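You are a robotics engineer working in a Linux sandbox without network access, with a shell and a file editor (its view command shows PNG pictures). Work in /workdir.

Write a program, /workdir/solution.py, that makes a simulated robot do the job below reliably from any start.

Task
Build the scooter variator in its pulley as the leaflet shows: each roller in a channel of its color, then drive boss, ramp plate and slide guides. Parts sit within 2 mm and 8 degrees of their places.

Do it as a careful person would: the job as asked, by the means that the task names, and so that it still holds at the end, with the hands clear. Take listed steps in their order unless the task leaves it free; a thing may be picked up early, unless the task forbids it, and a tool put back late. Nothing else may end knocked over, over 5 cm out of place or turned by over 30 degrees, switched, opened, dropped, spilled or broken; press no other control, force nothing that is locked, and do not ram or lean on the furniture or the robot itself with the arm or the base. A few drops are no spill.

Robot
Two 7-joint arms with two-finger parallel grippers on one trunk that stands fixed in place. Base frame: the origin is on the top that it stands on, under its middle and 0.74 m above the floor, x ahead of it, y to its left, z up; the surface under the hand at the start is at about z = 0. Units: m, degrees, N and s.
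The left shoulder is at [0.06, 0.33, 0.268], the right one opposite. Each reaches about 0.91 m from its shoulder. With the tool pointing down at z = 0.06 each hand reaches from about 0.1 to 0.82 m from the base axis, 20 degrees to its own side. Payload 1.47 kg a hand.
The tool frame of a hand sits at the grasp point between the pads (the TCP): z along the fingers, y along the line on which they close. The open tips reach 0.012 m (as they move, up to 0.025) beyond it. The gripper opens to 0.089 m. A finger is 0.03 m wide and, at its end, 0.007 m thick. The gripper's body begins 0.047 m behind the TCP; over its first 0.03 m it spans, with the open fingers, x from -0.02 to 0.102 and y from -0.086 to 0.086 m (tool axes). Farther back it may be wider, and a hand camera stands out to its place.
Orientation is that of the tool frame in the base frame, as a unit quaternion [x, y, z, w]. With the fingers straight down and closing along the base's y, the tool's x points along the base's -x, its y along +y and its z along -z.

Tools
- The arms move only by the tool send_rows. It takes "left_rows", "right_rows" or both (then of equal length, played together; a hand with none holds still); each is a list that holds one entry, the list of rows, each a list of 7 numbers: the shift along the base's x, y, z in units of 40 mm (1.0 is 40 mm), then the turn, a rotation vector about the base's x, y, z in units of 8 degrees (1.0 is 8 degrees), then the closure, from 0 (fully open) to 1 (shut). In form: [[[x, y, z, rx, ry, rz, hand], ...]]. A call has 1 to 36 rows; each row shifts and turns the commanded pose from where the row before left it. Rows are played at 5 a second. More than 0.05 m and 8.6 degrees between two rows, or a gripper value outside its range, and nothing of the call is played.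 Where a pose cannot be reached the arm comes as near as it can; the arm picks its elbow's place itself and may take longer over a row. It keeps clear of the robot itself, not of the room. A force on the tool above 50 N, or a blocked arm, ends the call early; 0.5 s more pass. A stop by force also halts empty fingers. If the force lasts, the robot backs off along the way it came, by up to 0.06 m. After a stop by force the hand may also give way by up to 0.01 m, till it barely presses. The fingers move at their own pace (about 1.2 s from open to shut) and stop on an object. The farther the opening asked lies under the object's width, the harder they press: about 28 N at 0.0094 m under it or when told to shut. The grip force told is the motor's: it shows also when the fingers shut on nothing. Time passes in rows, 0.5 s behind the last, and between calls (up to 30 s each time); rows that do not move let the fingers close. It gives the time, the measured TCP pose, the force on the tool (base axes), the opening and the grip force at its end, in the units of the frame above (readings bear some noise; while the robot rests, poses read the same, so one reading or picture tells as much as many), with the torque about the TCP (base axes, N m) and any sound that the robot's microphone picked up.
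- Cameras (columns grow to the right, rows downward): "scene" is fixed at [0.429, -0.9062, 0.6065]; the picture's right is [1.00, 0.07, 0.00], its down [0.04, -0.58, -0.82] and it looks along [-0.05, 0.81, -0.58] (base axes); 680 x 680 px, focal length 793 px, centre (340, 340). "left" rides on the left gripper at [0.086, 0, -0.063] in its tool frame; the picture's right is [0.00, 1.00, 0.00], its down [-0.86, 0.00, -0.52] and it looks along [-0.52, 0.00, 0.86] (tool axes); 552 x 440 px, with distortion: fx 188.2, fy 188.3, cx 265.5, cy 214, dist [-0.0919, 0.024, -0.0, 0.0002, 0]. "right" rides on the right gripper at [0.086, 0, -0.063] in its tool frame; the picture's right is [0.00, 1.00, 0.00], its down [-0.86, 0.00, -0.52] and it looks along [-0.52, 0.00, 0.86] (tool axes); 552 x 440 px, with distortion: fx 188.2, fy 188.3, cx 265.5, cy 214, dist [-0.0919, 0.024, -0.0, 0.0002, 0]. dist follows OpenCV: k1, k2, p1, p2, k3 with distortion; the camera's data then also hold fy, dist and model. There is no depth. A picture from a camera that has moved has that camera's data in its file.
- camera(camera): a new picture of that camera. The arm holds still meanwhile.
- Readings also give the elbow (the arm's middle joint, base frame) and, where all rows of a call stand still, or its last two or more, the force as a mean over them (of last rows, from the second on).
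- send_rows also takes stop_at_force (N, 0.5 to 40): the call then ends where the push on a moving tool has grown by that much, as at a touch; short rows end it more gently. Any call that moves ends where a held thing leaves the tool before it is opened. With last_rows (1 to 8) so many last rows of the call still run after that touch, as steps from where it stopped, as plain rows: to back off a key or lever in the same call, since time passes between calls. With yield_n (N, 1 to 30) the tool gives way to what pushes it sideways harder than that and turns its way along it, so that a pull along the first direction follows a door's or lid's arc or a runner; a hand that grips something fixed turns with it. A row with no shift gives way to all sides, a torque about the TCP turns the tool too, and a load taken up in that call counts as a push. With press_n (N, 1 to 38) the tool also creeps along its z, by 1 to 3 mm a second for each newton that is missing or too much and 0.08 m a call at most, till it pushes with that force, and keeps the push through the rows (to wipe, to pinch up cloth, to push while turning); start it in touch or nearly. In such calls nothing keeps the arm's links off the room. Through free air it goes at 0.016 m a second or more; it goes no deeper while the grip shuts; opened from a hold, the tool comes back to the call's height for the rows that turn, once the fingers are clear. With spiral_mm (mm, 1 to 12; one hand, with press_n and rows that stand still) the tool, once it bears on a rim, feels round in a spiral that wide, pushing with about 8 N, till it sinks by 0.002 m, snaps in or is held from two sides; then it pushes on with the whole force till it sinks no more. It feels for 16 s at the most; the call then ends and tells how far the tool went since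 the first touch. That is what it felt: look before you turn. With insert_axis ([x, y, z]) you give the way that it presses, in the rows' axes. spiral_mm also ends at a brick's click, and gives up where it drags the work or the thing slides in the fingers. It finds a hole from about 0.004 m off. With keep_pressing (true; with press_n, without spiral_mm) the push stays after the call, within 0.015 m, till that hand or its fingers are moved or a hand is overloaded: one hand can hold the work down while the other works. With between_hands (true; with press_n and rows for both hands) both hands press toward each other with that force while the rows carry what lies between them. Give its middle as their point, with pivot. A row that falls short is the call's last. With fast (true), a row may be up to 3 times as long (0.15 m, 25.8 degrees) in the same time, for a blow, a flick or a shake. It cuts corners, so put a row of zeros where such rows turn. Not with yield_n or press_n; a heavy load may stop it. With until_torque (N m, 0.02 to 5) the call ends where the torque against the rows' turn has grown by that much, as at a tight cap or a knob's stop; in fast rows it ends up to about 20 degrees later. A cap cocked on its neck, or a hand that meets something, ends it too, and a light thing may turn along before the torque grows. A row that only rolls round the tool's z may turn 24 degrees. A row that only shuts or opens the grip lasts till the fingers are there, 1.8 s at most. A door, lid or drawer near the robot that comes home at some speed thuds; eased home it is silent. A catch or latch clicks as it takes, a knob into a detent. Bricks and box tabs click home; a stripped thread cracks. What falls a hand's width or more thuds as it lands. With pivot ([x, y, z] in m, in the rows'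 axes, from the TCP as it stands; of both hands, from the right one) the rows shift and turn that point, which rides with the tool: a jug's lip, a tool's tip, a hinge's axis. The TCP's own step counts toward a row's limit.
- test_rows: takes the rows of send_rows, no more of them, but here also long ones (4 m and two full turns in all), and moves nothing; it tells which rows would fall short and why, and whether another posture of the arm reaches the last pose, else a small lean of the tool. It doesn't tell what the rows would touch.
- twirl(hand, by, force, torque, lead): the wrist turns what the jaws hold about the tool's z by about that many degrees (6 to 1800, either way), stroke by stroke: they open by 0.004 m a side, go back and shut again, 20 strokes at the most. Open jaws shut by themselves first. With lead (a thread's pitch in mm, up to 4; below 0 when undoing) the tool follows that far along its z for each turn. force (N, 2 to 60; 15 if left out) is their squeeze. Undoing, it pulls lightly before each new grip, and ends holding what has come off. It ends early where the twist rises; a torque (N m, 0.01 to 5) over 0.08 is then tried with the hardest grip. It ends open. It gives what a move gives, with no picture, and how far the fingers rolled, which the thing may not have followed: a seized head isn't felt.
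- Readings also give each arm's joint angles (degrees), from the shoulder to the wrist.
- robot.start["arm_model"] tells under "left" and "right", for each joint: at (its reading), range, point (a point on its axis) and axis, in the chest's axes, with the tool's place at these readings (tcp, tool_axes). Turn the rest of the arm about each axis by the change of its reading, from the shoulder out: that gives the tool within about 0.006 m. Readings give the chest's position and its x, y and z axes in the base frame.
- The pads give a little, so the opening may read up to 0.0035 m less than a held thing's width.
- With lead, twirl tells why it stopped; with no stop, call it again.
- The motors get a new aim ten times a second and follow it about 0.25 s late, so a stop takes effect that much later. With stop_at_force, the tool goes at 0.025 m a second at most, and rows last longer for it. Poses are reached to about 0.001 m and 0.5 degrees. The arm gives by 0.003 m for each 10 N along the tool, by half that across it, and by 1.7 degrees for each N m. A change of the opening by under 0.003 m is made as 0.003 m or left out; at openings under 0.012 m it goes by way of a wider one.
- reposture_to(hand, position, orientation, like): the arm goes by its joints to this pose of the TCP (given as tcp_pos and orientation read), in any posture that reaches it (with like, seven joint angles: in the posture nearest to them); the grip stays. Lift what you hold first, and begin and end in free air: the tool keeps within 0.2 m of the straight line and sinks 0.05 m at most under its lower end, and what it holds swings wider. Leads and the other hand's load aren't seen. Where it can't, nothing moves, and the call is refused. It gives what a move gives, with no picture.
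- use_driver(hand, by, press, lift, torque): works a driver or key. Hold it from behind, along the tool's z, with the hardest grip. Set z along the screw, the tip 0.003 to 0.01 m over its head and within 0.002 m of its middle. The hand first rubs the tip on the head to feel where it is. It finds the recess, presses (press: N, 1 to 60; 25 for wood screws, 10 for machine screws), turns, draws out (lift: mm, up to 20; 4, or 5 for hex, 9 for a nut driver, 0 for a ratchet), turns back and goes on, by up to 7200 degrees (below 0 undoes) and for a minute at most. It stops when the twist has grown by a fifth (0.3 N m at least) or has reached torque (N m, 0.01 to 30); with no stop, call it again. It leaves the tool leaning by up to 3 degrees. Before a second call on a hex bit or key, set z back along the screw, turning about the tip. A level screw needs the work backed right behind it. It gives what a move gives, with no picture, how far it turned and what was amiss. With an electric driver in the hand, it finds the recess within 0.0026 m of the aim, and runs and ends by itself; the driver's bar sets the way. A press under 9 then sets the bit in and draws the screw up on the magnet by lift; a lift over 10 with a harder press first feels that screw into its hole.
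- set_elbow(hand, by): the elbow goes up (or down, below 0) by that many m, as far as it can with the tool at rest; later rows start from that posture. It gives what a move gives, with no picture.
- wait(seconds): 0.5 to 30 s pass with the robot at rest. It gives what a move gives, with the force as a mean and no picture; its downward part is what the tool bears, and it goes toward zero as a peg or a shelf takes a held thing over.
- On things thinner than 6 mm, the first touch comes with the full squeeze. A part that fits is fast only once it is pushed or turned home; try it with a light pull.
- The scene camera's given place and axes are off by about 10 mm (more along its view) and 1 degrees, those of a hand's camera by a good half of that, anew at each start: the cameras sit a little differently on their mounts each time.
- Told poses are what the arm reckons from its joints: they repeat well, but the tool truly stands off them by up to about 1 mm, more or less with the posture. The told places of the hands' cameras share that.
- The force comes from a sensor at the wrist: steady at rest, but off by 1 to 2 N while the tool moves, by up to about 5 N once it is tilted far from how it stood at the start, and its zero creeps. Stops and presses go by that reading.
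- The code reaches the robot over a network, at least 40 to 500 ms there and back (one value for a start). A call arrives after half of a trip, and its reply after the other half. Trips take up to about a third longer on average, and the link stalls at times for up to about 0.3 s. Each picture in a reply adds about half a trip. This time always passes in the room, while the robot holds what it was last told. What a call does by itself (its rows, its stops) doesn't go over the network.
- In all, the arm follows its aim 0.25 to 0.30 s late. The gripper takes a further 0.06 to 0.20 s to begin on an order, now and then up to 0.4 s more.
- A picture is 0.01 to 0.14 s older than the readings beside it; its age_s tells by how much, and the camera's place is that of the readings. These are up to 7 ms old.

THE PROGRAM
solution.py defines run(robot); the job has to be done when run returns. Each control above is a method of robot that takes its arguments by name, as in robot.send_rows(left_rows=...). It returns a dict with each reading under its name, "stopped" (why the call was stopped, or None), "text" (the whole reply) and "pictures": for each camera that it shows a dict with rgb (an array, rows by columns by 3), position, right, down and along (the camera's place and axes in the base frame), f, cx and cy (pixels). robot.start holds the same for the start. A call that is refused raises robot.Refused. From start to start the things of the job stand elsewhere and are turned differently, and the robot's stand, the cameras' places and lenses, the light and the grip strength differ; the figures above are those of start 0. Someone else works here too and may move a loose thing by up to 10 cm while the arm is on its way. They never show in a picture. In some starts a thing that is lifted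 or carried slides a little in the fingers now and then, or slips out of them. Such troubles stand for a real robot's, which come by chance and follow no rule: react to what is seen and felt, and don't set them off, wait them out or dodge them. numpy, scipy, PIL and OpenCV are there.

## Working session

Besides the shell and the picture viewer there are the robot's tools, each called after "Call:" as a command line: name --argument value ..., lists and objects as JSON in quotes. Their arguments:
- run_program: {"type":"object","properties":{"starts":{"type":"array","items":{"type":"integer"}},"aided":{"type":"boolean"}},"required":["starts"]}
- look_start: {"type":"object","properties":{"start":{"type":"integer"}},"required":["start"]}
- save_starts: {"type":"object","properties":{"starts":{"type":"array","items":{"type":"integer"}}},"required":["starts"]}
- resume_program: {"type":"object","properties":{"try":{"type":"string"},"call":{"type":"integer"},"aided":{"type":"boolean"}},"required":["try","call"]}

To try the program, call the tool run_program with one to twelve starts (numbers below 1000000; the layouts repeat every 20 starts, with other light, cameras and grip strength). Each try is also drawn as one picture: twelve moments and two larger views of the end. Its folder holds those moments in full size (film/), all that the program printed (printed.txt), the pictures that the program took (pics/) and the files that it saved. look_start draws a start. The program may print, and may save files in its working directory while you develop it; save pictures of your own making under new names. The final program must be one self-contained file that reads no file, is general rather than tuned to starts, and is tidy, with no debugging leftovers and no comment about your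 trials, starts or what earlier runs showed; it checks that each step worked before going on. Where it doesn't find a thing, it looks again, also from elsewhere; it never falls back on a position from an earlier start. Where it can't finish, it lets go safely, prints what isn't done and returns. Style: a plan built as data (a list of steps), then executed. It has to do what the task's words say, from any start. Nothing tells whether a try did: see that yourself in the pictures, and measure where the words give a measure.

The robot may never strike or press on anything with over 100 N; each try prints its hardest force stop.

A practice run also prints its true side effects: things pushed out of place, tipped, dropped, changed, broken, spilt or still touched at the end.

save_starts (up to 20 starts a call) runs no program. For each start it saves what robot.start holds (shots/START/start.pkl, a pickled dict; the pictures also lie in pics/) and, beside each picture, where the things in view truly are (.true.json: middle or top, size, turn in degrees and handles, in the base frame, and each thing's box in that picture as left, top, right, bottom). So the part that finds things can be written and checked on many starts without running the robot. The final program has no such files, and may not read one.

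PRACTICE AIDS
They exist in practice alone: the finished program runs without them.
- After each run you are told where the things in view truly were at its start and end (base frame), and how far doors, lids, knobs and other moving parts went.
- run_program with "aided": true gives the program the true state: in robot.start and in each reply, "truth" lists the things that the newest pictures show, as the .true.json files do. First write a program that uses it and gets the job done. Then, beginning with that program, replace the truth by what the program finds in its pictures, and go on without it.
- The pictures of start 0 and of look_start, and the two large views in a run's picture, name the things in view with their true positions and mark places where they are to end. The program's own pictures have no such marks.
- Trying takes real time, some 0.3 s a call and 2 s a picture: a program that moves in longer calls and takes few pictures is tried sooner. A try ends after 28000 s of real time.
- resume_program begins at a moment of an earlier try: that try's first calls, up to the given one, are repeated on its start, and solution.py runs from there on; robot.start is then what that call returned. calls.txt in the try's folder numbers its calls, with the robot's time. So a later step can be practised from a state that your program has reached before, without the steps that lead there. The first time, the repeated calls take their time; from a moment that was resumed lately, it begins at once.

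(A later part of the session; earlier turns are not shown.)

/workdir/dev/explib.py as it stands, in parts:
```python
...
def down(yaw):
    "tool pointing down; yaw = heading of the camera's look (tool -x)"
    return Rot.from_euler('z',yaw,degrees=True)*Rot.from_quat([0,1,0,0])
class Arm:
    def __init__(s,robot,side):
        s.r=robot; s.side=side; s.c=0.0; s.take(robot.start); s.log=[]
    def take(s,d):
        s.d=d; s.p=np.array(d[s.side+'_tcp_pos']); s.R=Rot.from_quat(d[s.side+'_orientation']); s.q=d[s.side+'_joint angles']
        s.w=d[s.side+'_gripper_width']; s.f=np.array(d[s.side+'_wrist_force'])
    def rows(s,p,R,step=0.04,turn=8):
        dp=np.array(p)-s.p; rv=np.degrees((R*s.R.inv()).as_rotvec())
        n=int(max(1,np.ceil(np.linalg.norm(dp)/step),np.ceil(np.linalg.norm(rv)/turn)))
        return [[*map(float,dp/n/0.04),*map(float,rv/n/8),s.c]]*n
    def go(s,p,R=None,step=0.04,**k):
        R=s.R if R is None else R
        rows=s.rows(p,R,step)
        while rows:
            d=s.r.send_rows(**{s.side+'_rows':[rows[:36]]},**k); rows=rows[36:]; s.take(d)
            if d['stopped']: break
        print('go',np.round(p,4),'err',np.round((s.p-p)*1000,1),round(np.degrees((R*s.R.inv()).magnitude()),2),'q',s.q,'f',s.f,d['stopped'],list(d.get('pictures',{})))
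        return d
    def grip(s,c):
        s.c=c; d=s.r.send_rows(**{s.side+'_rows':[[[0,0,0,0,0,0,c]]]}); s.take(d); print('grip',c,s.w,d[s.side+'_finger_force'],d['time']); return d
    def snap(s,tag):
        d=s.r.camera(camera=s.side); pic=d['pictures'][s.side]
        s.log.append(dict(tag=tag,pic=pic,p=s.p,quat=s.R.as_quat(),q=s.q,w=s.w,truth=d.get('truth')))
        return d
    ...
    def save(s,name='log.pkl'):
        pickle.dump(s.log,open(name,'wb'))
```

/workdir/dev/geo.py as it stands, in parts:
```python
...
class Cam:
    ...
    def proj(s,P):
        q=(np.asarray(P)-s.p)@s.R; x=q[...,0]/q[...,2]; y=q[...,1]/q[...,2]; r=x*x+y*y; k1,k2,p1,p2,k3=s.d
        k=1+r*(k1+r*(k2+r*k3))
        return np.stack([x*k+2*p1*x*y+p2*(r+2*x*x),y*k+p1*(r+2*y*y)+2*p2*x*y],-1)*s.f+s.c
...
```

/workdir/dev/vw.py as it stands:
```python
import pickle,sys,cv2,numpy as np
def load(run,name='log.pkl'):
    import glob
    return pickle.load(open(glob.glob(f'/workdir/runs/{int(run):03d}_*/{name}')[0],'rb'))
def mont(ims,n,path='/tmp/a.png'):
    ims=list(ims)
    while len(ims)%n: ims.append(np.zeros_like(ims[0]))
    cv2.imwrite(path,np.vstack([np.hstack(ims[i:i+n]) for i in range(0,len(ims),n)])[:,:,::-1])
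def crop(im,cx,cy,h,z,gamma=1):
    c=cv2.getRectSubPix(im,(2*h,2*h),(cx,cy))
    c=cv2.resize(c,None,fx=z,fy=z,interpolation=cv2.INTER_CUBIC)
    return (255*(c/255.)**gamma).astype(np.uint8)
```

```bash
cd /workdir; cat > dev/c3.py <<'E'
import sys; sys.path.insert(0,'dev')
from vw import *; from geo import *
np.set_printoptions(suppress=True,linewidth=200)
L=[l for r in (3,4) for l in load(r) if l['tag'].startswith('pulley')]
c=pickle.load(open('dev/cal0.pkl','rb'))
for l,p in zip(L,c['poses']):
    a=Cam(l['pic'],p); b=Cam(l['pic'],c['he'])
    # where the pulley appears under mean calibration
    Q=c['Pp']+[0,0,.045]; q=b.p+b.R@a.R.T@(Q-a.p)
    R=Rot.from_quat(l['quat']); t=Cam(l['pic'])
    print(((q-Q)*1000).round(2),np.degrees(Rot.from_matrix(b.R@a.R.T).as_rotvec()).round(2),l['q'],l['pic']['age_s'],(R.inv().apply(t.p-l['p'])*1000).round(1))
E
python3 dev/c3.py
```

```text
[ 0.67 -0.05 -0.03] [ 0.05 -0.12 -0.87] [-43.9, -37.3, 66.7, 151.9, 43.3, 54.1, 168.5] 0.024 [ 86.    0.1 -62.6]
[ 0.81  0.06 -0.21] [ 0.06 -0.04 -0.86] [-56.5, -63.9, 73.9, 149.8, 63.4, 75.1, 175.1] 0.039 [ 85.6   0.1 -62.8]
[ 0.81  0.1  -0.22] [ 0.05 -0.04 -0.82] [-56.4, -63.8, 73.8, 149.8, 63.4, 75.1, 175.0] 0.025 [ 85.6   0.4 -62.6]
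[ 0.79 -0.19 -0.34] [ 0.02 -0.04 -0.82] [-50.9, -52.4, 72.5, 150.5, 55.9, 65.5, 115.5] 0.029 [ 85.9  -0.6 -62.5]
[ 0.51 -0.26 -0.  ] [-0.03 -0.06 -0.86] [-44.8, -43.9, 69.1, 152.3, 49.4, 58.4, 75.8] 0.047 [ 86.2  -0.5 -63. ]
[ 0.85  0.15 -0.18] [ 0.06 -0.07 -0.86] [-96.7, -51.7, 99.2, 117.9, 45.2, 95.3, 157.4] 0.047 [ 86.1  -0.4 -62.8]
[-0.08  0.37 -0.3 ] [ 0.16 -0.01  0.27] [-95.2, -33.1, 121.0, 122.3, 17.4, 70.9, 147.7] 0.04 [ 84.1   1.3 -61.2]
[-0.07  0.06 -0.5 ] [ 0.16 -0.44  0.62] [-90.7, -26.8, 116.1, 122.9, 13.1, 75.4, 149.6] 0.039 [ 85.7  -0.7 -63.1]
[ 0.18 -0.36 -0.02] [ 0.15 -0.42  0.55] [-31.2, -23.2, 56.4, 153.2, 28.3, 44.0, 136.7] 0.044 [ 86.1  -0.5 -63.3]
[ 0.07 -0.22 -0.37] [-0.06 -0.3   0.51] [-14.2, -41.2, 36.9, 168.1, 47.9, 42.3, 118.0] 0.036 [ 85.7  -0.1 -62.7]
[-0.12 -0.25  0.22] [ 0.12 -0.32  0.53] [-19.2, -20.9, 45.7, 155.0, 22.2, 42.1, 97.5] 0.055 [ 86.   -0.  -62.7]
[ 0.27 -0.4  -0.07] [ 0.04 -0.35  0.5 ] [-15.3, -25.9, 26.3, 158.7, 36.2, 48.2, 73.6] 0.037 [ 86.   -0.3 -62.7]
[ 0.48 -0.68  0.3 ] [ 0.19 -0.29  0.61] [-9.4, -20.6, 35.9, 157.1, 17.9, 41.4, 56.2] 0.055 [ 86.8  -0.2 -63. ]
[ 0.04 -0.45  0.17] [ 0.12 -0.35  0.57] [-12.2, -24.2, 53.1, 163.4, 8.5, 30.2, 76.4] 0.027 [ 86.2  -0.3 -62.8]
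[ 0.62 -0.33  0.25] [ 0.14 -0.36  0.57] [1.7, -20.4, 23.0, 159.1, 11.8, 40.4, 14.6] 0.042 [ 86.4  -0.3 -62.4]
[ 0.28 -0.67  0.38] [ 0.11 -0.32  0.62] [7.5, -28.5, 28.9, 175.2, 16.1, 18.2, 19.8] 0.037 [ 86.4   0.2 -62.8]
[ 0.78 -0.23 -0.08] [ 0.22 -0.17  0.57] [-3.5, 1.6, 20.1, 131.1, 5.4, 66.6, 13.8] 0.032 [ 86.8  -0.3 -63.1]
[ 0.66 -0.03  0.34] [ 0.19 -0.34  0.63] [2.7, -20.5, 19.8, 159.4, 10.8, 40.3, -32.1] 0.04 [ 86.5   0.4 -62.6]
[ 0.47  0.16 -0.28] [ 0.09 -0.2   0.64] [0.2, 1.8, 28.0, 130.9, -7.2, 67.0, -12.6] 0.025 [ 86.7   0.2 -63.2]
[ 0.49 -0.02  0.11] [ 0.05 -0.4   0.68] [5.1, -18.3, 15.6, 158.0, 7.6, 39.8, -75.7] 0.043 [ 85.9   0.1 -63.3]
[ 0.55 -0.2   0.05] [ 0.21 -0.27  0.57] [-10.1, -23.3, 30.8, 149.8, 15.1, 51.2, 9.1] 0.051 [ 86.7  -0.2 -62.4]
[-0.22 -0.08  0.04] [ 0.1  -0.02  0.19] [-61.9, -35.0, 104.7, 139.3, 12.8, 53.3, 119.6] 0.035 [ 85.6  -0.3 -62.9]
[ 0.26 -0.54 -0.11] [ 0.05  0.04 -0.55] [-65.0, -39.6, 109.0, 134.9, 12.4, 57.9, 121.0] 0.05 [ 86.   -0.5 -62.8]
[ 0.65 -0.8  -0.02] [ 0.4  -0.06 -1.08] [-49.4, -41.3, 72.0, 151.1, 49.3, 55.6, 164.3] 0.031 [ 85.8  -0.1 -62.9]
[ 0.73 -0.87 -0.12] [ 0.3  -0.07 -1.  ] [-23.9, -59.1, 62.3, 166.9, 59.7, 51.4, 167.0] 0.049 [ 85.8   0.1 -62.4]
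[ 0.8  -0.62 -0.12] [ 0.19 -0.19 -1.17] [-103.2, -43.6, 111.7, 120.2, 40.9, 83.7, 162.8] 0.034 [ 85.6  -0.2 -62.8]
```

```bash
cd /workdir; cat >> dev/geo.py <<'E'
def plane(cam,o,u,v,ur,vr,res):
    a,b=np.meshgrid(np.arange(*ur,res)+res/2,np.arange(*vr,res)[::-1]+res/2)
    uv=cam.proj(np.asarray(o)+a[...,None]*np.asarray(u)+b[...,None]*np.asarray(v)).astype(np.float32)
    return cv2.remap(cam.pic['rgb'],uv[...,0],uv[...,1],cv2.INTER_CUBIC)
def grid(im,ur,vr,res,step=5,gamma=.8):
    im=(255*(np.clip(im,0,255)/255.)**gamma).astype(np.uint8); h,w=im.shape[:2]
    us=np.arange(np.ceil(ur[0]*1000/step)*step,ur[1]*1000,step); vs=np.arange(np.ceil(vr[0]*1000/step)*step,vr[1]*1000,step)
    for u in us:
        x=int(round((u/1000-ur[0])/res)); cv2.putText(im,'%d'%u,(x-6,h-3),0,.38,(0,255,255),1)
        for v in vs:
            y=h-int(round((v/1000-vr[0])/res)); cv2.drawMarker(im,(x,y),(0,255,255),cv2.MARKER_CROSS,5)
    for v in vs: cv2.putText(im,'%d'%v,(2,h-int((v/1000-vr[0])/res)+4),0,.38,(0,255,255),1)
    return im
E
cat > dev/c4.py <<'E'
import sys; sys.path.insert(0,'dev')
from vw import *; from geo import *
L=[l for r in (3,4) for l in load(r) if l['tag'].startswith('pulley')]
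c=pickle.load(open('dev/cal0.pkl','rb')); Pp,Rp=c['Pp'],c['Rp']
cams=[Cam(l['pic'],p) for l,p in zip(L,c['poses'])]
ur,vr,res=(.01,.07),(.015,.065),.0001
def stack(angles,yoff,mind):
    out=[]
    for cam in cams:
        for a in angles:
            R=Rp@Rot.from_euler('z',a,degrees=True).as_matrix(); d=(cam.p-Pp-[0,0,.04]-R[:,0]*.045)@R; d/=np.linalg.norm(d)
            if abs(d[1])>mind: out.append(plane(cam,Pp+R[:,1]*yoff*np.sign(d[1]),R[:,0],[0,0,1],ur,vr,res))
    print(len(out)); return np.median(out,0)
def top(z,angles):
    out=[]
    for cam in cams:
        for a in angles:
            R=Rp@Rot.from_euler('z',a,degrees=True).as_matrix(); d=(cam.p-Pp-[0,0,.04]-R[:,0]*.04)@R; d/=np.linalg.norm(d)
            if abs(d[1])<.12: out.append(plane(cam,Pp+[0,0,z[0]],R[:,0]+[0,0,z[1]],R[:,1],ur,(-.025,.025),res))
    print(len(out)); return np.median(out,0)
ch=range(0,360,60)
mont([grid(stack((-30+120,-30,-30+240),.001,.5),ur,vr,res),grid(stack((30,150,270),.001,.5),ur,vr,res),grid(stack(ch,-.008,.5),ur,vr,res),grid(stack(ch,.010,.5),ur,vr,res),grid(top((.022,.35),ch),ur,(-.025,.025),res),grid(top((.055,0),(90,-30,210)),ur,(-.025,.025),res)],3)
E
python3 dev/c4.py
```

```text
13
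11
26
26
46
28
```

View /tmp/a.png

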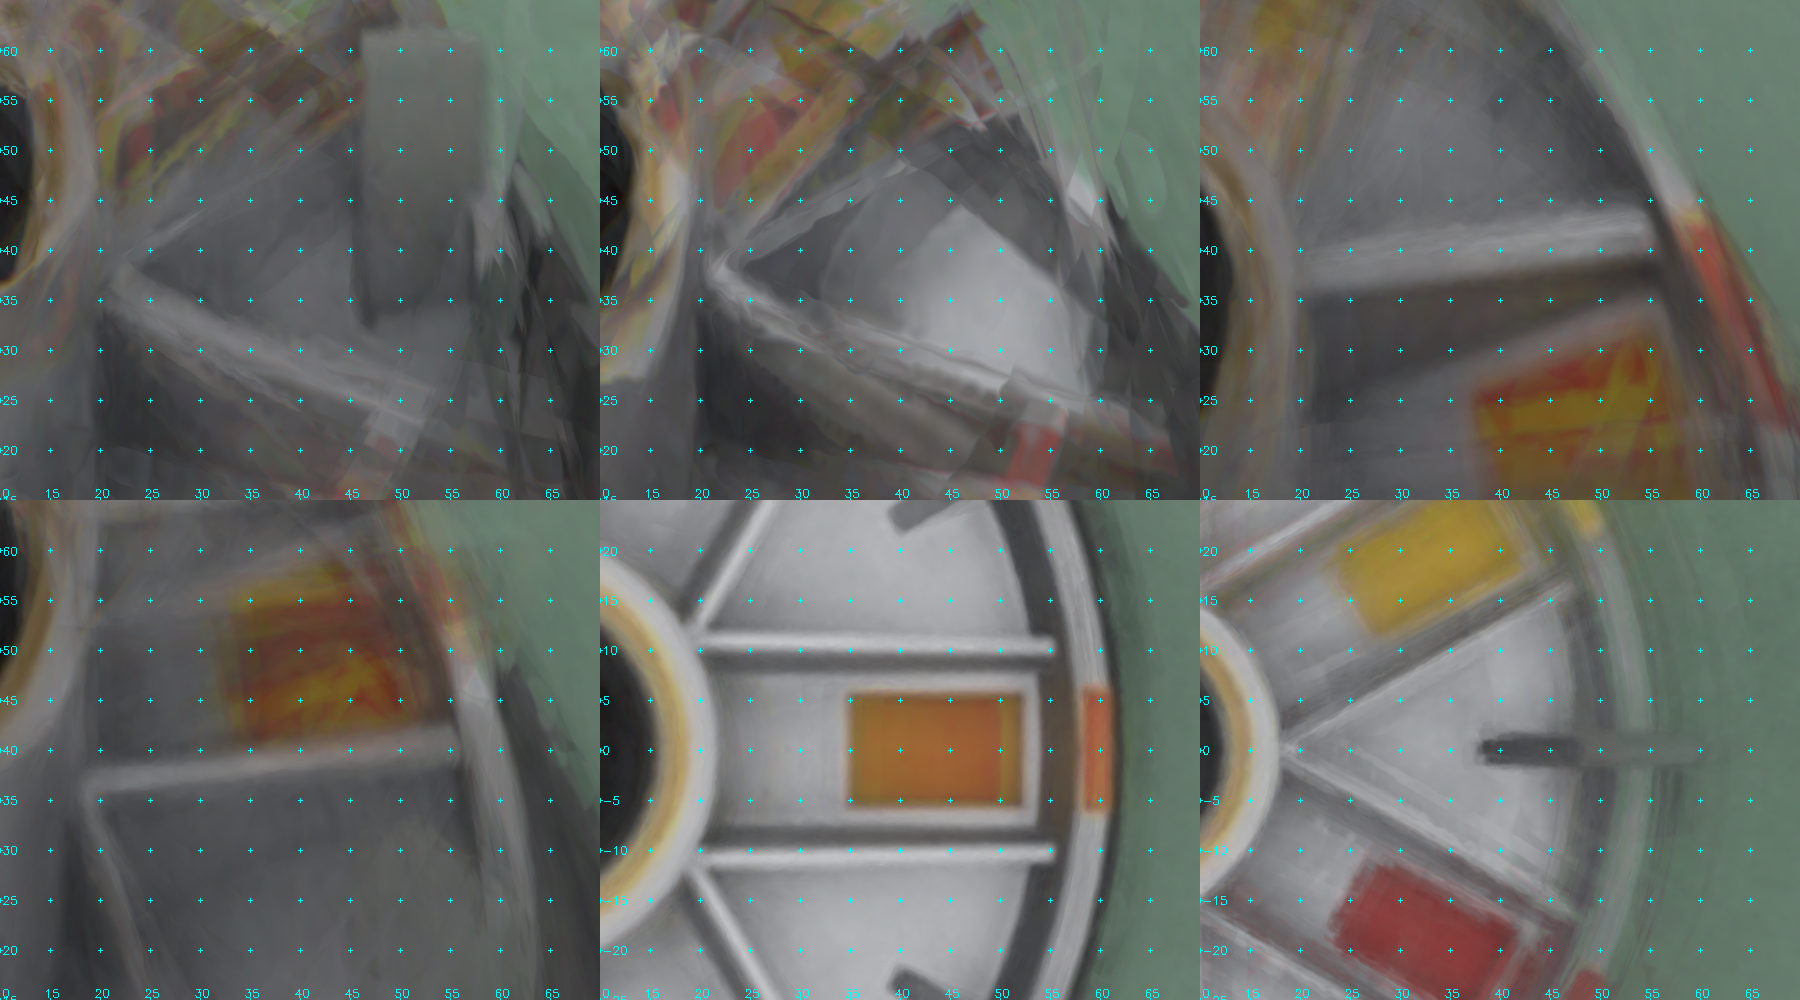

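```bash
cd /workdir && python3 - <<'E'
s=open('dev/explib.py').read()
s=s.replace("s.take(robot.start); s.log=[]","s.take(robot.start); s.log=[]; s.cp=s.p.copy(); s.cR=s.R; s.quiet=False")
s=s.replace("dp=np.array(p)-s.p; rv=np.degrees((R*s.R.inv()).as_rotvec())","dp=np.array(p)-s.cp; rv=np.degrees((R*s.cR.inv()).as_rotvec()); s.cp=np.array(p,float); s.cR=R")
s=s.replace("R=s.R if R is None else R","R=s.cR if R is None else R")
s=s.replace("rows=s.rows(p,R,step)","rows=s.rows(p,R,step)+[[0,0,0,0,0,0,s.c]]*k.pop('hold',0)")
s=s.replace("if d['stopped']: break","if d['stopped']: s.cp=s.p.copy(); s.cR=s.R; break")
s=s.replace("        print('go'","        if not s.quiet or d['stopped']: print('go'")
open('dev/explib.py','w').write(s)
E
cat > dev/e3.py <<'E'
def run(robot):
    np.set_printoptions(suppress=True,linewidth=200)
    th=robot.start['truth']
    get=lambda n:[np.array(t['centre']) for t in th if t['name']==n]
    L=Arm(robot,'left'); L.go([0.3,0.4,0.35],down(30))
    a=Arm(robot,'right'); a.quiet=True
    t=robot.test_rows(right_rows=[[[0,0,-3,0,0,10,0],[-6,8,-2,0,0,0,0],[-3,0,0,0,0,0,0]]]); print(t)
    t=robot.test_rows(right_rows=[[[0,0,-3,0,0,-15,0]]]); print(t['text'])
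    t=robot.test_rows(right_rows=[[[0,0,-3,0,0,15,0]]]); print(t['text'])
    base=np.array([0.36,-0.21,0.12]); rng=np.random.default_rng(0)
    for yaw in (120,):
      a.go(base,down(yaw))
      for step,n in ((0.04,1),(0.01,1),(0.004,3),(0.002,4),(0.001,8)):
        E=[]
        for k in range(5):
            b=base+rng.uniform(-.003,.003,3)
            a.go(b,down(yaw)); a.go(b-[0,0,step*n],step=step*1.001); e1=(a.p-a.cp)*1000; a.go(a.cp,hold=2); E.append(np.r_[e1,(a.p-a.cp)*1000,np.degrees((a.R*a.cR.inv()).as_rotvec())])
        print(step,a.q); print(np.round(E,1))
    a.go(base)
    for k in range(10):
        a.go(a.cp+[0.0003,0,0]); print((a.p-base)*1000,a.q)
    for k in range(10):
        a.go(a.cp-[0,0,0.0015]); print((a.p-a.cp)*1000,a.q)
    a.quiet=False
    # guide pick
    g=get('slide guide')[2]
    a.c=0.6; a.go(g+[0,0,.1],down(185)); a.snap('pre')
    a.go(g+[0,0,.04]); a.snap('pre')
    a.go(g+[0.0,0.03,.035]); a.go(a.cp-[0,0,.03],step=.003,stop_at_force=3); print('table touch at',a.p)
    a.go(g+[0,0.03,.04]); a.go(g+[0,0,.04]); a.go(g+[0,0,.022]); a.snap('pre'); a.grip(1.0); a.snap('held')
    a.go(g+[0,0,.05]); a.snap('held')
    H=np.array([0.25,0.0,0.22]); a.go([0.36,-0.25,0.22],down(135)); a.go(H,down(90)); 
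    a.save()
E
cat dev/explib.py dev/e3.py > solution.py
```

```text
(no output)
```

Call:
run_program --starts '[0]' --aided true

```text
start 0: the program ran to its end; ended at 138 s after 117 calls; force stops 0; side effects: va guide2 is still touched; picture: runs/005_start0/film.png
truly, at the start (base frame, m): red roller middle [0.218, 0.021, 0.02], turned -48.0 degrees; yellow roller middle [0.253, -0.018, 0.02], turned -48.0 degrees; red roller middle [0.288, -0.056, 0.02], turned -48.0 degrees; yellow roller middle [0.258, 0.057, 0.02], turned -48.0 degrees; red roller middle [0.293, 0.019, 0.02], turned -48.0 degrees; yellow roller middle [0.328, -0.02, 0.02], turned -48.0 degrees; drive boss middle [0.48, -0.143, 0.025], turned 144.0 degrees; ramp plate middle [0.562, -0.293, 0.01], turned -159.0 degrees; slide guide middle [0.22, -0.14, 0.008], turned 153.0 degrees; slide guide middle [0.261, -0.301, 0.008], turned 139.0 degrees; slide guide middle [0.463, -0.434, 0.008], turned -175.0 degrees; leaflet middle [0.622, -0.009, 0.133], turned -44.0 degrees; variator pulley middle [0.357, -0.209, 0.035], turned -45.0 degrees; roller rest middle [0.273, 0.0, 0.007], turned -48.0 degrees
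truly, at the end (base frame, m): red roller middle [0.218, 0.021, 0.02], turned -48.0 degrees; yellow roller middle [0.253, -0.018, 0.02], turned -48.0 degrees; red roller middle [0.288, -0.056, 0.02], turned -48.0 degrees; yellow roller middle [0.258, 0.057, 0.02], turned -48.0 degrees; red roller middle [0.293, 0.019, 0.02], turned -48.0 degrees; yellow roller middle [0.328, -0.02, 0.02], turned -48.0 degrees; drive boss middle [0.48, -0.143, 0.025], turned 144.0 degrees; ramp plate middle [0.562, -0.293, 0.01], turned -159.0 degrees; slide guide middle [0.22, -0.14, 0.008], turned 153.0 degrees; slide guide middle [0.261, -0.301, 0.008], turned 139.0 degrees; slide guide middle [0.249, -0.002, 0.197], turned 90.0 degrees; roller rest middle [0.273, 0.0, 0.007], turned -48.0 degrees; variator pulley middle [0.357, -0.209, 0.035], turned -45.0 degrees; leaflet middle [0.622, -0.009, 0.133], turned -44.0 degrees
6, 19.4, 45.7, 67.1]
[ 0.   0.4 -0.2] [-14.4, -23.0, 37.5, 154.6, 19.4, 45.7, 67.1]
[ 1.1  0.5 -0.2] [-14.5, -22.8, 37.5, 154.5, 19.2, 45.6, 67.2]
[ 1.   0.6 -0.2] [-14.5, -22.8, 37.5, 154.5, 19.2, 45.6, 67.2]
[ 1.   0.6 -0.2] [-14.5, -22.8, 37.5, 154.5, 19.2, 45.6, 67.2]
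[ 2.3 -0.3 -0.1] [-14.7, -22.6, 37.5, 154.4, 19.1, 45.6, 67.1]
[ 2.3 -0.3 -0.1] [-14.7, -22.6, 37.5, 154.4, 19.1, 45.6, 67.1]
[-0.5 -0.3 -0.9] [-14.8, -22.1, 37.7, 154.5, 19.0, 45.0, 67.2]
[-0.6  0.  -0.6] [-14.8, -22.0, 37.7, 154.6, 18.9, 44.8, 67.3]
[-0.7 -0.2 -0.2] [-14.9, -21.8, 37.8, 154.7, 18.9, 44.5, 67.3]
[-0.3 -0.2 -0.7] [-15.0, -21.3, 38.0, 154.8, 18.8, 44.0, 67.4]
[-0.4 -0.5 -0.1] [-15.0, -21.2, 38.1, 154.8, 18.8, 43.7, 67.5]
[-0.3 -0.1 -0.7] [-15.1, -20.8, 38.2, 155.0, 18.7, 43.3, 67.5]
[-0.4 -0.3 -0.5] [-15.1, -20.6, 38.3, 155.1, 18.7, 43.0, 67.6]
[-0.4 -0.2  0. ] [-15.2, -20.4, 38.4, 155.1, 18.6, 42.7, 67.6]
[-1.3 -0.4 -0.7] [-15.1, -20.2, 38.5, 155.4, 18.7, 42.3, 67.7]
[-0.9 -0.3 -0.1] [-15.2, -20.0, 38.6, 155.5, 18.5, 42.0, 67.8]
go [ 0.463 -0.434  0.108] err [-0.7 -0.2 -0.9] 0.26 q [-26.4, 0.8, 11.9, 137.9, -0.2, 41.6, -19.4] f [0.4 0.3 0.2] None []
go [ 0.463 -0.434  0.048] err [-1.1  0.  -0.6] 0.37 q [-25.8, 9.3, 11.0, 140.0, -3.4, 31.2, -16.9] f [-0.1  0.1  0.6] None []
go [ 0.463 -0.404  0.043] err [-0.7 -0.2 -0.3] 0.29 q [-23.1, 9.2, 12.3, 141.5, -4.0, 29.8, -12.4] f [0.1 0.5 0.6] None []
go [ 0.463 -0.404  0.013] err [-0.3  0.1 26.9] 0.29 q [-23.0, 9.7, 12.2, 141.4, -4.2, 29.4, -12.2] f [-0.2  0.2  1.2] stopped in row 3 (right hand): the force on the tool changed by as much as was asked; the commanded pose now lies on the row's line, as far along as the tool got []
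table touch at [ 0.4627 -0.4039  0.0399]
go [ 0.463 -0.404  0.048] err [-1.   0.1 -0.6] 0.16 q [-23.1, 8.3, 12.4, 141.5, -3.4, 30.6, -12.8] f [-0.4  0.4  0.3] None []
go [ 0.463 -0.434  0.048] err [-1.2 -0.4 -0.3] 0.26 q [-25.5, 9.3, 10.7, 140.0, -3.1, 31.2, -17.2] f [-0.2  0.2  0.3] None []
go [ 0.463 -0.434  0.03 ] err [-0.2 -0.1 -0.4] 0.16 q [-25.1, 12.3, 10.1, 140.1, -4.5, 28.2, -16.1] f [-0.2  0.7  0.4] None []
grip 1.0 0.0168 28.3 132.3
go [ 0.463 -0.434  0.058] err [-0.9  0.3 -0.2] 0.11 q [-25.4, 7.7, 10.7, 139.9, -2.6, 32.8, -17.4] f [-0.2  0.1  0.4] None []
go [ 0.36 -0.25  0.22] err [-0.2  0.2 -0.8] 0.12 q [-15.5, -35.5, 26.7, 146.8, 16.5, 66.4, 45.0] f [0.2 0.2 0.3] None []
go [0.25 0.   0.22] err [-1.1  0.1 -1.1] 0.16 q [-15.0, -42.7, 62.6, 132.8, 38.6, 74.4, 117.6] f [-0.3  0.6  0.2] None []
```

```bash
cd /workdir; cut -c1-700 runs/005_start0/printed.txt
```

```text
go [0.3  0.4  0.35] err [-0.5  0.2 -0.6] 0.42 q [7.7, -46.8, -14.6, 133.4, -10.2, 92.2, -153.0] f [-0.2  0.3 -0.2] None []
{'stopped': None, 'text': 'every row is in reach', 'every row is in reach': '', 'truth': [{'name': 'red roller', 'centre': [0.218, 0.021, 0.02], 'size': [0.02, 0.02, 0.015], 'yaw': -48.0, 'tilt': 90, 'foot_top_z': [0.009, 0.031]}, {'name': 'yellow roller', 'centre': [0.253, -0.018, 0.02], 'size': [0.02, 0.02, 0.015], 'yaw': -48.0, 'tilt': 90, 'foot_top_z': [0.009, 0.031]}, {'name': 'red roller', 'centre': [0.288, -0.056, 0.02], 'size': [0.02, 0.02, 0.015], 'yaw': -48.0, 'tilt': 90, 'foot_top_z': [0.009, 0.031]}, {'name': 'yellow roller', 'centre': [0.258, 0.057, 0.02], 'size': [0.02, 0.02, 0.015], 'yaw': -48.0, 'tilt': 90, 'foot_top_z': [0.009, 0.031]}, {'name': 'red roller', 'centre': [0.29
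right hand would fall short: row 1 (row 1: joint 2, 7 at its end (1 is at the shoulder); short by 0.043 m and 43.0 degrees; another posture of the arm reaches the last pose)
every row is in reach
0.04 [-16.6, -15.6, 40.3, 157.2, 17.2, 36.2, 68.8]
[[-1.   0.4 -0.3 -0.8  0.4  0.1 -0.1  0.2 -0.1]
 [-0.9 -0.4 -0.5 -0.7 -0.3 -0.3 -0.1  0.1 -0.3]
 [-0.8  0.4 -0.5 -0.9  0.5 -0.4 -0.1  0.1 -0.2]
 [-1.   0.1 -0.5 -1.   0.  -0.4 -0.   0.2 -0.1]
 [-0.4  0.7  0.2 -0.8 -0.1 -0.3 -0.1  0.1 -0.1]]
0.01 [-14.5, -20.8, 37.9, 154.9, 18.5, 43.3, 68.0]
[[-0.9 -0.4 -0.9 -0.9 -0.3 -0.6 -0.   0.2 -0.1]
 [-0.2  0.1  0.  -0.4 -0.  -0.1 -0.1  0.1 -0.1]
 [-1.  -0.  -0.1 -1.  -0.1 -0.4 -0.1  0.1 -0.1]
 [-1.5  0.7 -0.5 -1.4  0.6 -0.3 -0.1  0.1 -0.1]
 [-0.7  0.6 -0.3 -0.8  0.6 -0.1 -0.1  0.1 -0.1]]
0.004 [-15.6, -21.1, 39.1, 155.7, 19.5, 42.7, 67.1]
[[-0.7  0.1 -0.8 -0.4  0.3 -0.5 -0.1  0.1 -0.1]
 [-0.9  0.1 -0.7 -0.9  0.2 -0.5 -0.1  0.1 -0.1]
 [-1.3  0.2 -0.7 -1.1  0.1 -0.4 -0.   0.2 -0.1]
 [-0.4 -0.3 -0.7 -0.3 -0.3 -0.4 -0.1  0.1 -0.1]
 [-0.8  0.5 -0.8 -0.6  0.5 -0.5 -0.   0.2 -0.1]]
0.002 [-15.4, -21.1, 38.5, 155.4, 19.2, 43.1, 67.1]
[[-0.8 -0.1 -0.3 -0.8 -0.1 -0.3 -0.1  0.1 -0.1]
 [-0.8  0.  -0.8 -0.6  0.1 -0.5 -0.1  0.1 -0.1]
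 [-0.8 -0.2 -0.7 -0.7 -0.2 -0.5 -0.1  0.1 -0.1]
 [-0.7 -0.2 -0.6 -0.7 -0.2 -0.6 -0.   0.2 -0.1]
 [-0.7  0.  -0.6 -0.7  0.  -0.6 -0.1  0.1 -0.1]]
0.001 [-14.6, -21.7, 38.3, 155.2, 19.3, 43.8, 67.7]
[[-0.4  0.  -0.2 -0.4  0.  -0.2 -0.1  0.1 -0.1]
 [-1.   0.  -0.5 -0.9  0.  -0.3 -0.1  0.1 -0.1]
 [-0.9  0.  -0.6 -0.8  0.  -0.3 -0.1  0.1 -0.1]
 [-0.6  0.4 -1.  -0.5  0.5 -0.8 -0.1  0.1 -0.1]
 [-0.3 -0.3 -0.4 -0.1 -0.3 -0.2 -0.1  0.1 -0.1]]
[-0.9  0.4 -0.1] [-14.3, -23.2, 37.4, 154.8, 19.5, 45.8, 67.1]
[ 0.1  0.3 -0.1] [-14.4, -23.0, 37.5, 154.6, 19.4, 45.7, 67.1]
[ 0.   0.4 -0.2] [-14.4, -23.0, 37.5, 154.6, 19.4, 45.7, 67.1]
[ 0.   0.4 -0.2] [-14.4, -23.0, 37.5, 154.6, 19.4, 45.7, 67.1]
[ 0.   0.4 -0.2] [-14.4, -23.0, 37.5, 154.6, 19.4, 45.7, 67.1]
[ 1.1  0.5 -0.2] [-14.5, -22.8, 37.5, 154.5, 19.2, 45.6, 67.2]
[ 1.   0.6 -0.2] [-14.5, -22.8, 37.5, 154.5, 19.2, 45.6, 67.2]
[ 1.   0.6 -0.2] [-14.5, -22.8, 37.5, 154.5, 19.2, 45.6, 67.2]
[ 2.3 -0.3 -0.1] [-14.7, -22.6, 37.5, 154.4, 19.1, 45.6, 67.1]
[ 2.3 -0.3 -0.1] [-14.7, -22.6, 37.5, 154.4, 19.1, 45.6, 67.1]
[-0.5 -0.3 -0.9] [-14.8, -22.1, 37.7, 154.5, 19.0, 45.0, 67.2]
[-0.6  0.  -0.6] [-14.8, -22.0, 37.7, 154.6, 18.9, 44.8, 67.3]
[-0.7 -0.2 -0.2] [-14.9, -21.8, 37.8, 154.7, 18.9, 44.5, 67.3]
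[-0.3 -0.2 -0.7] [-15.0, -21.3, 38.0, 154.8, 18.8, 44.0, 67.4]
[-0.4 -0.5 -0.1] [-15.0, -21.2, 38.1, 154.8, 18.8, 43.7, 67.5]
[-0.3 -0.1 -0.7] [-15.1, -20.8, 38.2, 155.0, 18.7, 43.3, 67.5]
[-0.4 -0.3 -0.5] [-15.1, -20.6, 38.3, 155.1, 18.7, 43.0, 67.6]
[-0.4 -0.2  0. ] [-15.2, -20.4, 38.4, 155.1, 18.6, 42.7, 67.6]
[-1.3 -0.4 -0.7] [-15.1, -20.2, 38.5, 155.4, 18.7, 42.3, 67.7]
[-0.9 -0.3 -0.1] [-15.2, -20.0, 38.6, 155.5, 18.5, 42.0, 67.8]
go [ 0.463 -0.434  0.108] err [-0.7 -0.2 -0.9] 0.26 q [-26.4, 0.8, 11.9, 137.9, -0.2, 41.6, -19.4] f [0.4 0.3 0.2] None []
go [ 0.463 -0.434  0.048] err [-1.1  0.  -0.6] 0.37 q [-25.8, 9.3, 11.0, 140.0, -3.4, 31.2, -16.9] f [-0.1  0.1  0.6] None []
go [ 0.463 -0.404  0.043] err [-0.7 -0.2 -0.3] 0.29 q [-23.1, 9.2, 12.3, 141.5, -4.0, 29.8, -12.4] f [0.1 0.5 0.6] None []
go [ 0.463 -0.404  0.013] err [-0.3  0.1 26.9] 0.29 q [-23.0, 9.7, 12.2, 141.4, -4.2, 29.4, -12.2] f [-0.2  0.2  1.2] stopped in row 3 (right hand): the force on the tool changed by as much as was asked; the commanded pose now lies on the row's line, as far along as the tool got []
table touch at [ 0.4627 -0.4039  0.0399]
go [ 0.463 -0.404  0.048] err [-1.   0.1 -0.6] 0.16 q [-23.1, 8.3, 12.4, 141.5, -3.4, 30.6, -12.8] f [-0.4  0.4  0.3] None []
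go [ 0.463 -0.434  0.048] err [-1.2 -0.4 -0.3] 0.26 q [-25.5, 9.3, 10.7, 140.0, -3.1, 31.2, -17.2] f [-0.2  0.2  0.3] None []
go [ 0.463 -0.434  0.03 ] err [-0.2 -0.1 -0.4] 0.16 q [-25.1, 12.3, 10.1, 140.1, -4.5, 28.2, -16.1] f [-0.2  0.7  0.4] None []
grip 1.0 0.0168 28.3 132.3
go [ 0.463 -0.434  0.058] err [-0.9  0.3 -0.2] 0.11 q [-25.4, 7.7, 10.7, 139.9, -2.6, 32.8, -17.4] f [-0.2  0.1  0.4] None []
go [ 0.36 -0.25  0.22] err [-0.2  0.2 -0.8] 0.12 q [-15.5, -35.5, 26.7, 146.8, 16.5, 66.4, 45.0] f [0.2 0.2 0.3] None []
go [0.25 0.   0.22] err [-1.1  0.1 -1.1] 0.16 q [-15.0, -42.7, 62.6, 132.8, 38.6, 74.4, 117.6] f [-0.3  0.6  0.2] None []
```

```bash
cd /workdir && tail -3 runs/005_start0/calls.txt | cut -c1-200; cat > dev/e4.py <<'E'
def run(robot):
    np.set_printoptions(suppress=True,linewidth=200)
    L=Arm(robot,'left'); a=Arm(robot,'right'); a.c=1.0; a.quiet=True
    H=np.array([0.30,-0.15,0.33]); a.go(H,down(90))
    R=Rot.from_matrix(np.array([[0,0,1],[-1,0,0],[0,-1,0]]).T)
    g=H-[0,0,.023]
    p=g+[0,0.1,-0.086]
    d=robot.reposture_to(hand='left',position=list(p),orientation=list(R.as_quat())); L.take(d); L.cp=L.p; L.cR=L.R
    L.go(g+[0,-0.008,-0.076],R,hold=2)
    for yaw,tilt in ((90,0),(90,-30),(90,-60),(90,0),(135,0),(180,0),(225,0),(270,0)):
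        Rr=down(yaw)*Rot.from_euler('y',tilt,degrees=True)
        if yaw==135: L.go(L.cp+[0,0.03,0])
        a.go(g-Rr.apply([0,0,.023]),Rr,hold=2); print(yaw,tilt,np.round((a.p-a.cp)*1000,1))
        L.snap('g'); L.log[-1].update(hp=a.p,hq=a.R.as_quat())
    L.save()
E
cat dev/explib.py dev/e4.py > solution.py
```

```text
115 133.8 s camera
116 136.1 s send_rows
117 138.4 s send_rows
```

Call:
resume_program --try "005_start0" --call 117 --aided true

```text
start 0: the program ran to its end; ended at 166 s after 20 calls; force stops 0; side effects: va guide2 is still touched; picture: runs/006_start0/film.png
truly, at the start (base frame, m): red roller middle [0.218, 0.021, 0.02], turned -48.0 degrees; yellow roller middle [0.253, -0.018, 0.02], turned -48.0 degrees; red roller middle [0.288, -0.056, 0.02], turned -48.0 degrees; yellow roller middle [0.258, 0.057, 0.02], turned -48.0 degrees; red roller middle [0.293, 0.019, 0.02], turned -48.0 degrees; yellow roller middle [0.328, -0.02, 0.02], turned -48.0 degrees; drive boss middle [0.48, -0.143, 0.025], turned 144.0 degrees; ramp plate middle [0.562, -0.293, 0.01], turned -159.0 degrees; slide guide middle [0.22, -0.14, 0.008], turned 153.0 degrees; slide guide middle [0.261, -0.301, 0.008], turned 139.0 degrees; slide guide middle [0.463, -0.434, 0.008], turned -175.0 degrees; leaflet middle [0.622, -0.009, 0.133], turned -44.0 degrees; variator pulley middle [0.357, -0.209, 0.035], turned -45.0 degrees; roller rest middle [0.273, 0.0, 0.007], turned -48.0 degrees
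truly, at the end (base frame, m): red roller middle [0.218, 0.021, 0.02], turned -48.0 degrees; yellow roller middle [0.253, -0.018, 0.02], turned -48.0 degrees; red roller middle [0.288, -0.056, 0.02], turned -48.0 degrees; yellow roller middle [0.258, 0.057, 0.02], turned -48.0 degrees; red roller middle [0.293, 0.019, 0.02], turned -48.0 degrees; yellow roller middle [0.328, -0.02, 0.02], turned -48.0 degrees; drive boss middle [0.48, -0.143, 0.025], turned 144.0 degrees; ramp plate middle [0.562, -0.293, 0.01], turned -159.0 degrees; slide guide middle [0.22, -0.14, 0.008], turned 153.0 degrees; slide guide middle [0.261, -0.301, 0.008], turned 139.0 degrees; slide guide middle [0.301, -0.149, 0.308], turned -90.0 degrees; variator pulley middle [0.357, -0.209, 0.035], turned -45.0 degrees; roller rest middle [0.273, 0.0, 0.007], turned -48.0 degrees; leaflet middle [0.622, -0.009, 0.133], turned -44.0 degrees
go [ 0.3   -0.158  0.231] err [-0.4  0.1  0. ] 0.23 q [-9.5, 10.2, 58.6, 142.9, 131.7, 61.3, -163.3] f [ 0.2  2.4 -0.1] None []
90 0 [ 0.6 -0.6  0.1]
90 -30 [ 0.9  0.  -0. ]
90 -60 [ 0.9 -0.4  0.5]
90 0 [ 1.1 -0.3  0.1]
go [ 0.3   -0.128  0.231] err [-0.4 -0.4  0.1] 0.23 q [-12.9, 3.1, 58.0, 148.1, 129.9, 67.3, -159.1] f [-0.1  2.4  0. ] None []
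135 0 [ 0.8 -0.5 -0.1]
180 0 [ 0.6 -0.1 -0.3]
225 0 [ 0.6 -0.2 -0.3]
270 0 [ 0.6 -0.5 -0.1]
```

```bash
cd /workdir; python3 -c "
import sys; sys.path.insert(0,'dev')
from vw import *; from geo import *
L=load(6); ims=[]
for l in L:
    cam=Cam(l['pic']); R=Rot.from_quat(l['hq']); g=l['hp']+R.apply([0,0,.023])
    r=(-.02,.02)
    ims.append(grid(plane(cam,g,[-1,0,0],[0,0,1],r,r,.0001),r,r,.0001,gamma=.5))
mont(ims,4)
"
```

```text
(no output)
```

View /tmp/a.png

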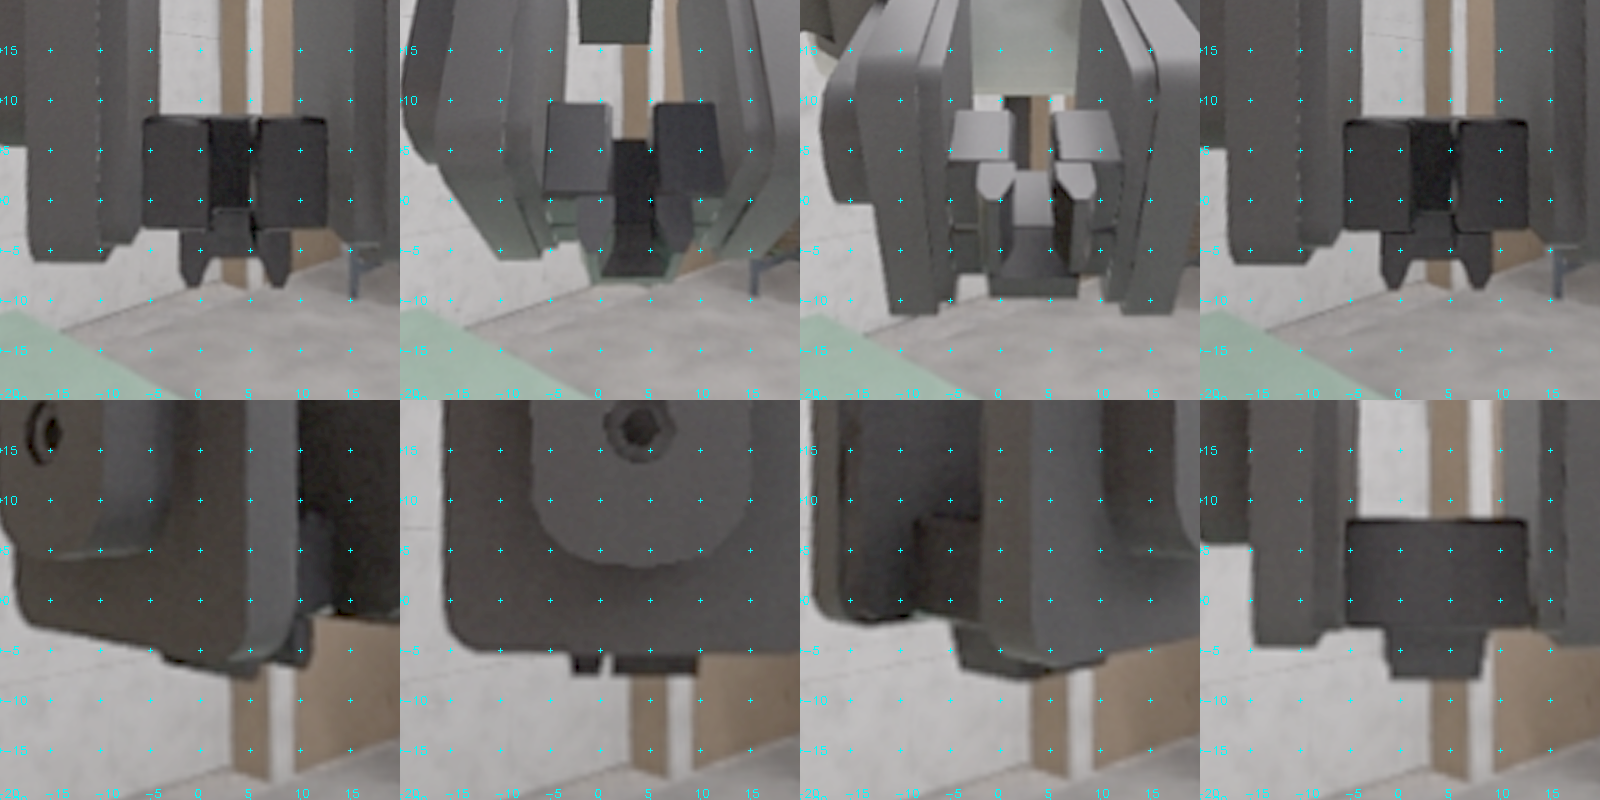

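```bash
cd /workdir; cat > dev/c5.py <<'E'
import sys; sys.path.insert(0,'dev')
from vw import *; from geo import *
L=load(3); c=pickle.load(open('dev/cal0.pkl','rb'))
pl=[Cam(l['pic'],c['he']) for l in L if l['tag']=='ramp plate']; bo=[Cam(l['pic'],c['he']) for l in L if l['tag']=='drive boss']
R=Rot.from_euler('z',-159,degrees=True).as_matrix(); o=np.array([.562,-.293,.001])
r=(-.06,.06); ims=[]
for z in (.009,.019):
    ims.append(grid(np.mean([plane(cam,o+[0,0,z],R[:,0],R[:,1],r,r,.00015) for cam in pl],0),r,r,.00015,10))
mont(ims,2)
ims=[]; o=np.array([.48,-.143,.001]); r=(-.02,.02)
for z in (.034,.05):
    ims.append(grid(np.mean([plane(cam,o+[0,0,z],[1,0,0],[0,1,0],r,r,.0001) for cam in bo],0),r,r,.0001,5))
for s in (13,0):
    d=pickle.load(open(f'shots/{s}/start.pkl','rb')); cam=Cam(d['pictures']['scene']); import json
    t=[t for t in json.load(open(f'shots/{s}/pics/000_scene.true.json'))['things'] if t['name']=='drive boss'][0]
    o=np.array(t['centre']); b=np.array(t['box']); cam.c+= (b[:2]+b[2:])/2-cam.proj(o); o[2]=0
    u=np.cross(o-cam.p,[0,0,1]); u/=np.linalg.norm(u)
    ims.append(grid(plane(cam,o,u,[0,0,1],(-.03,.03),(-.005,.055),.00015),(-.03,.03),(-.005,.055),.00015,5)[:400,:400])
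mont(ims,4,'/tmp/b.png')
E
python3 dev/c5.py
```

```text
(no output)
```

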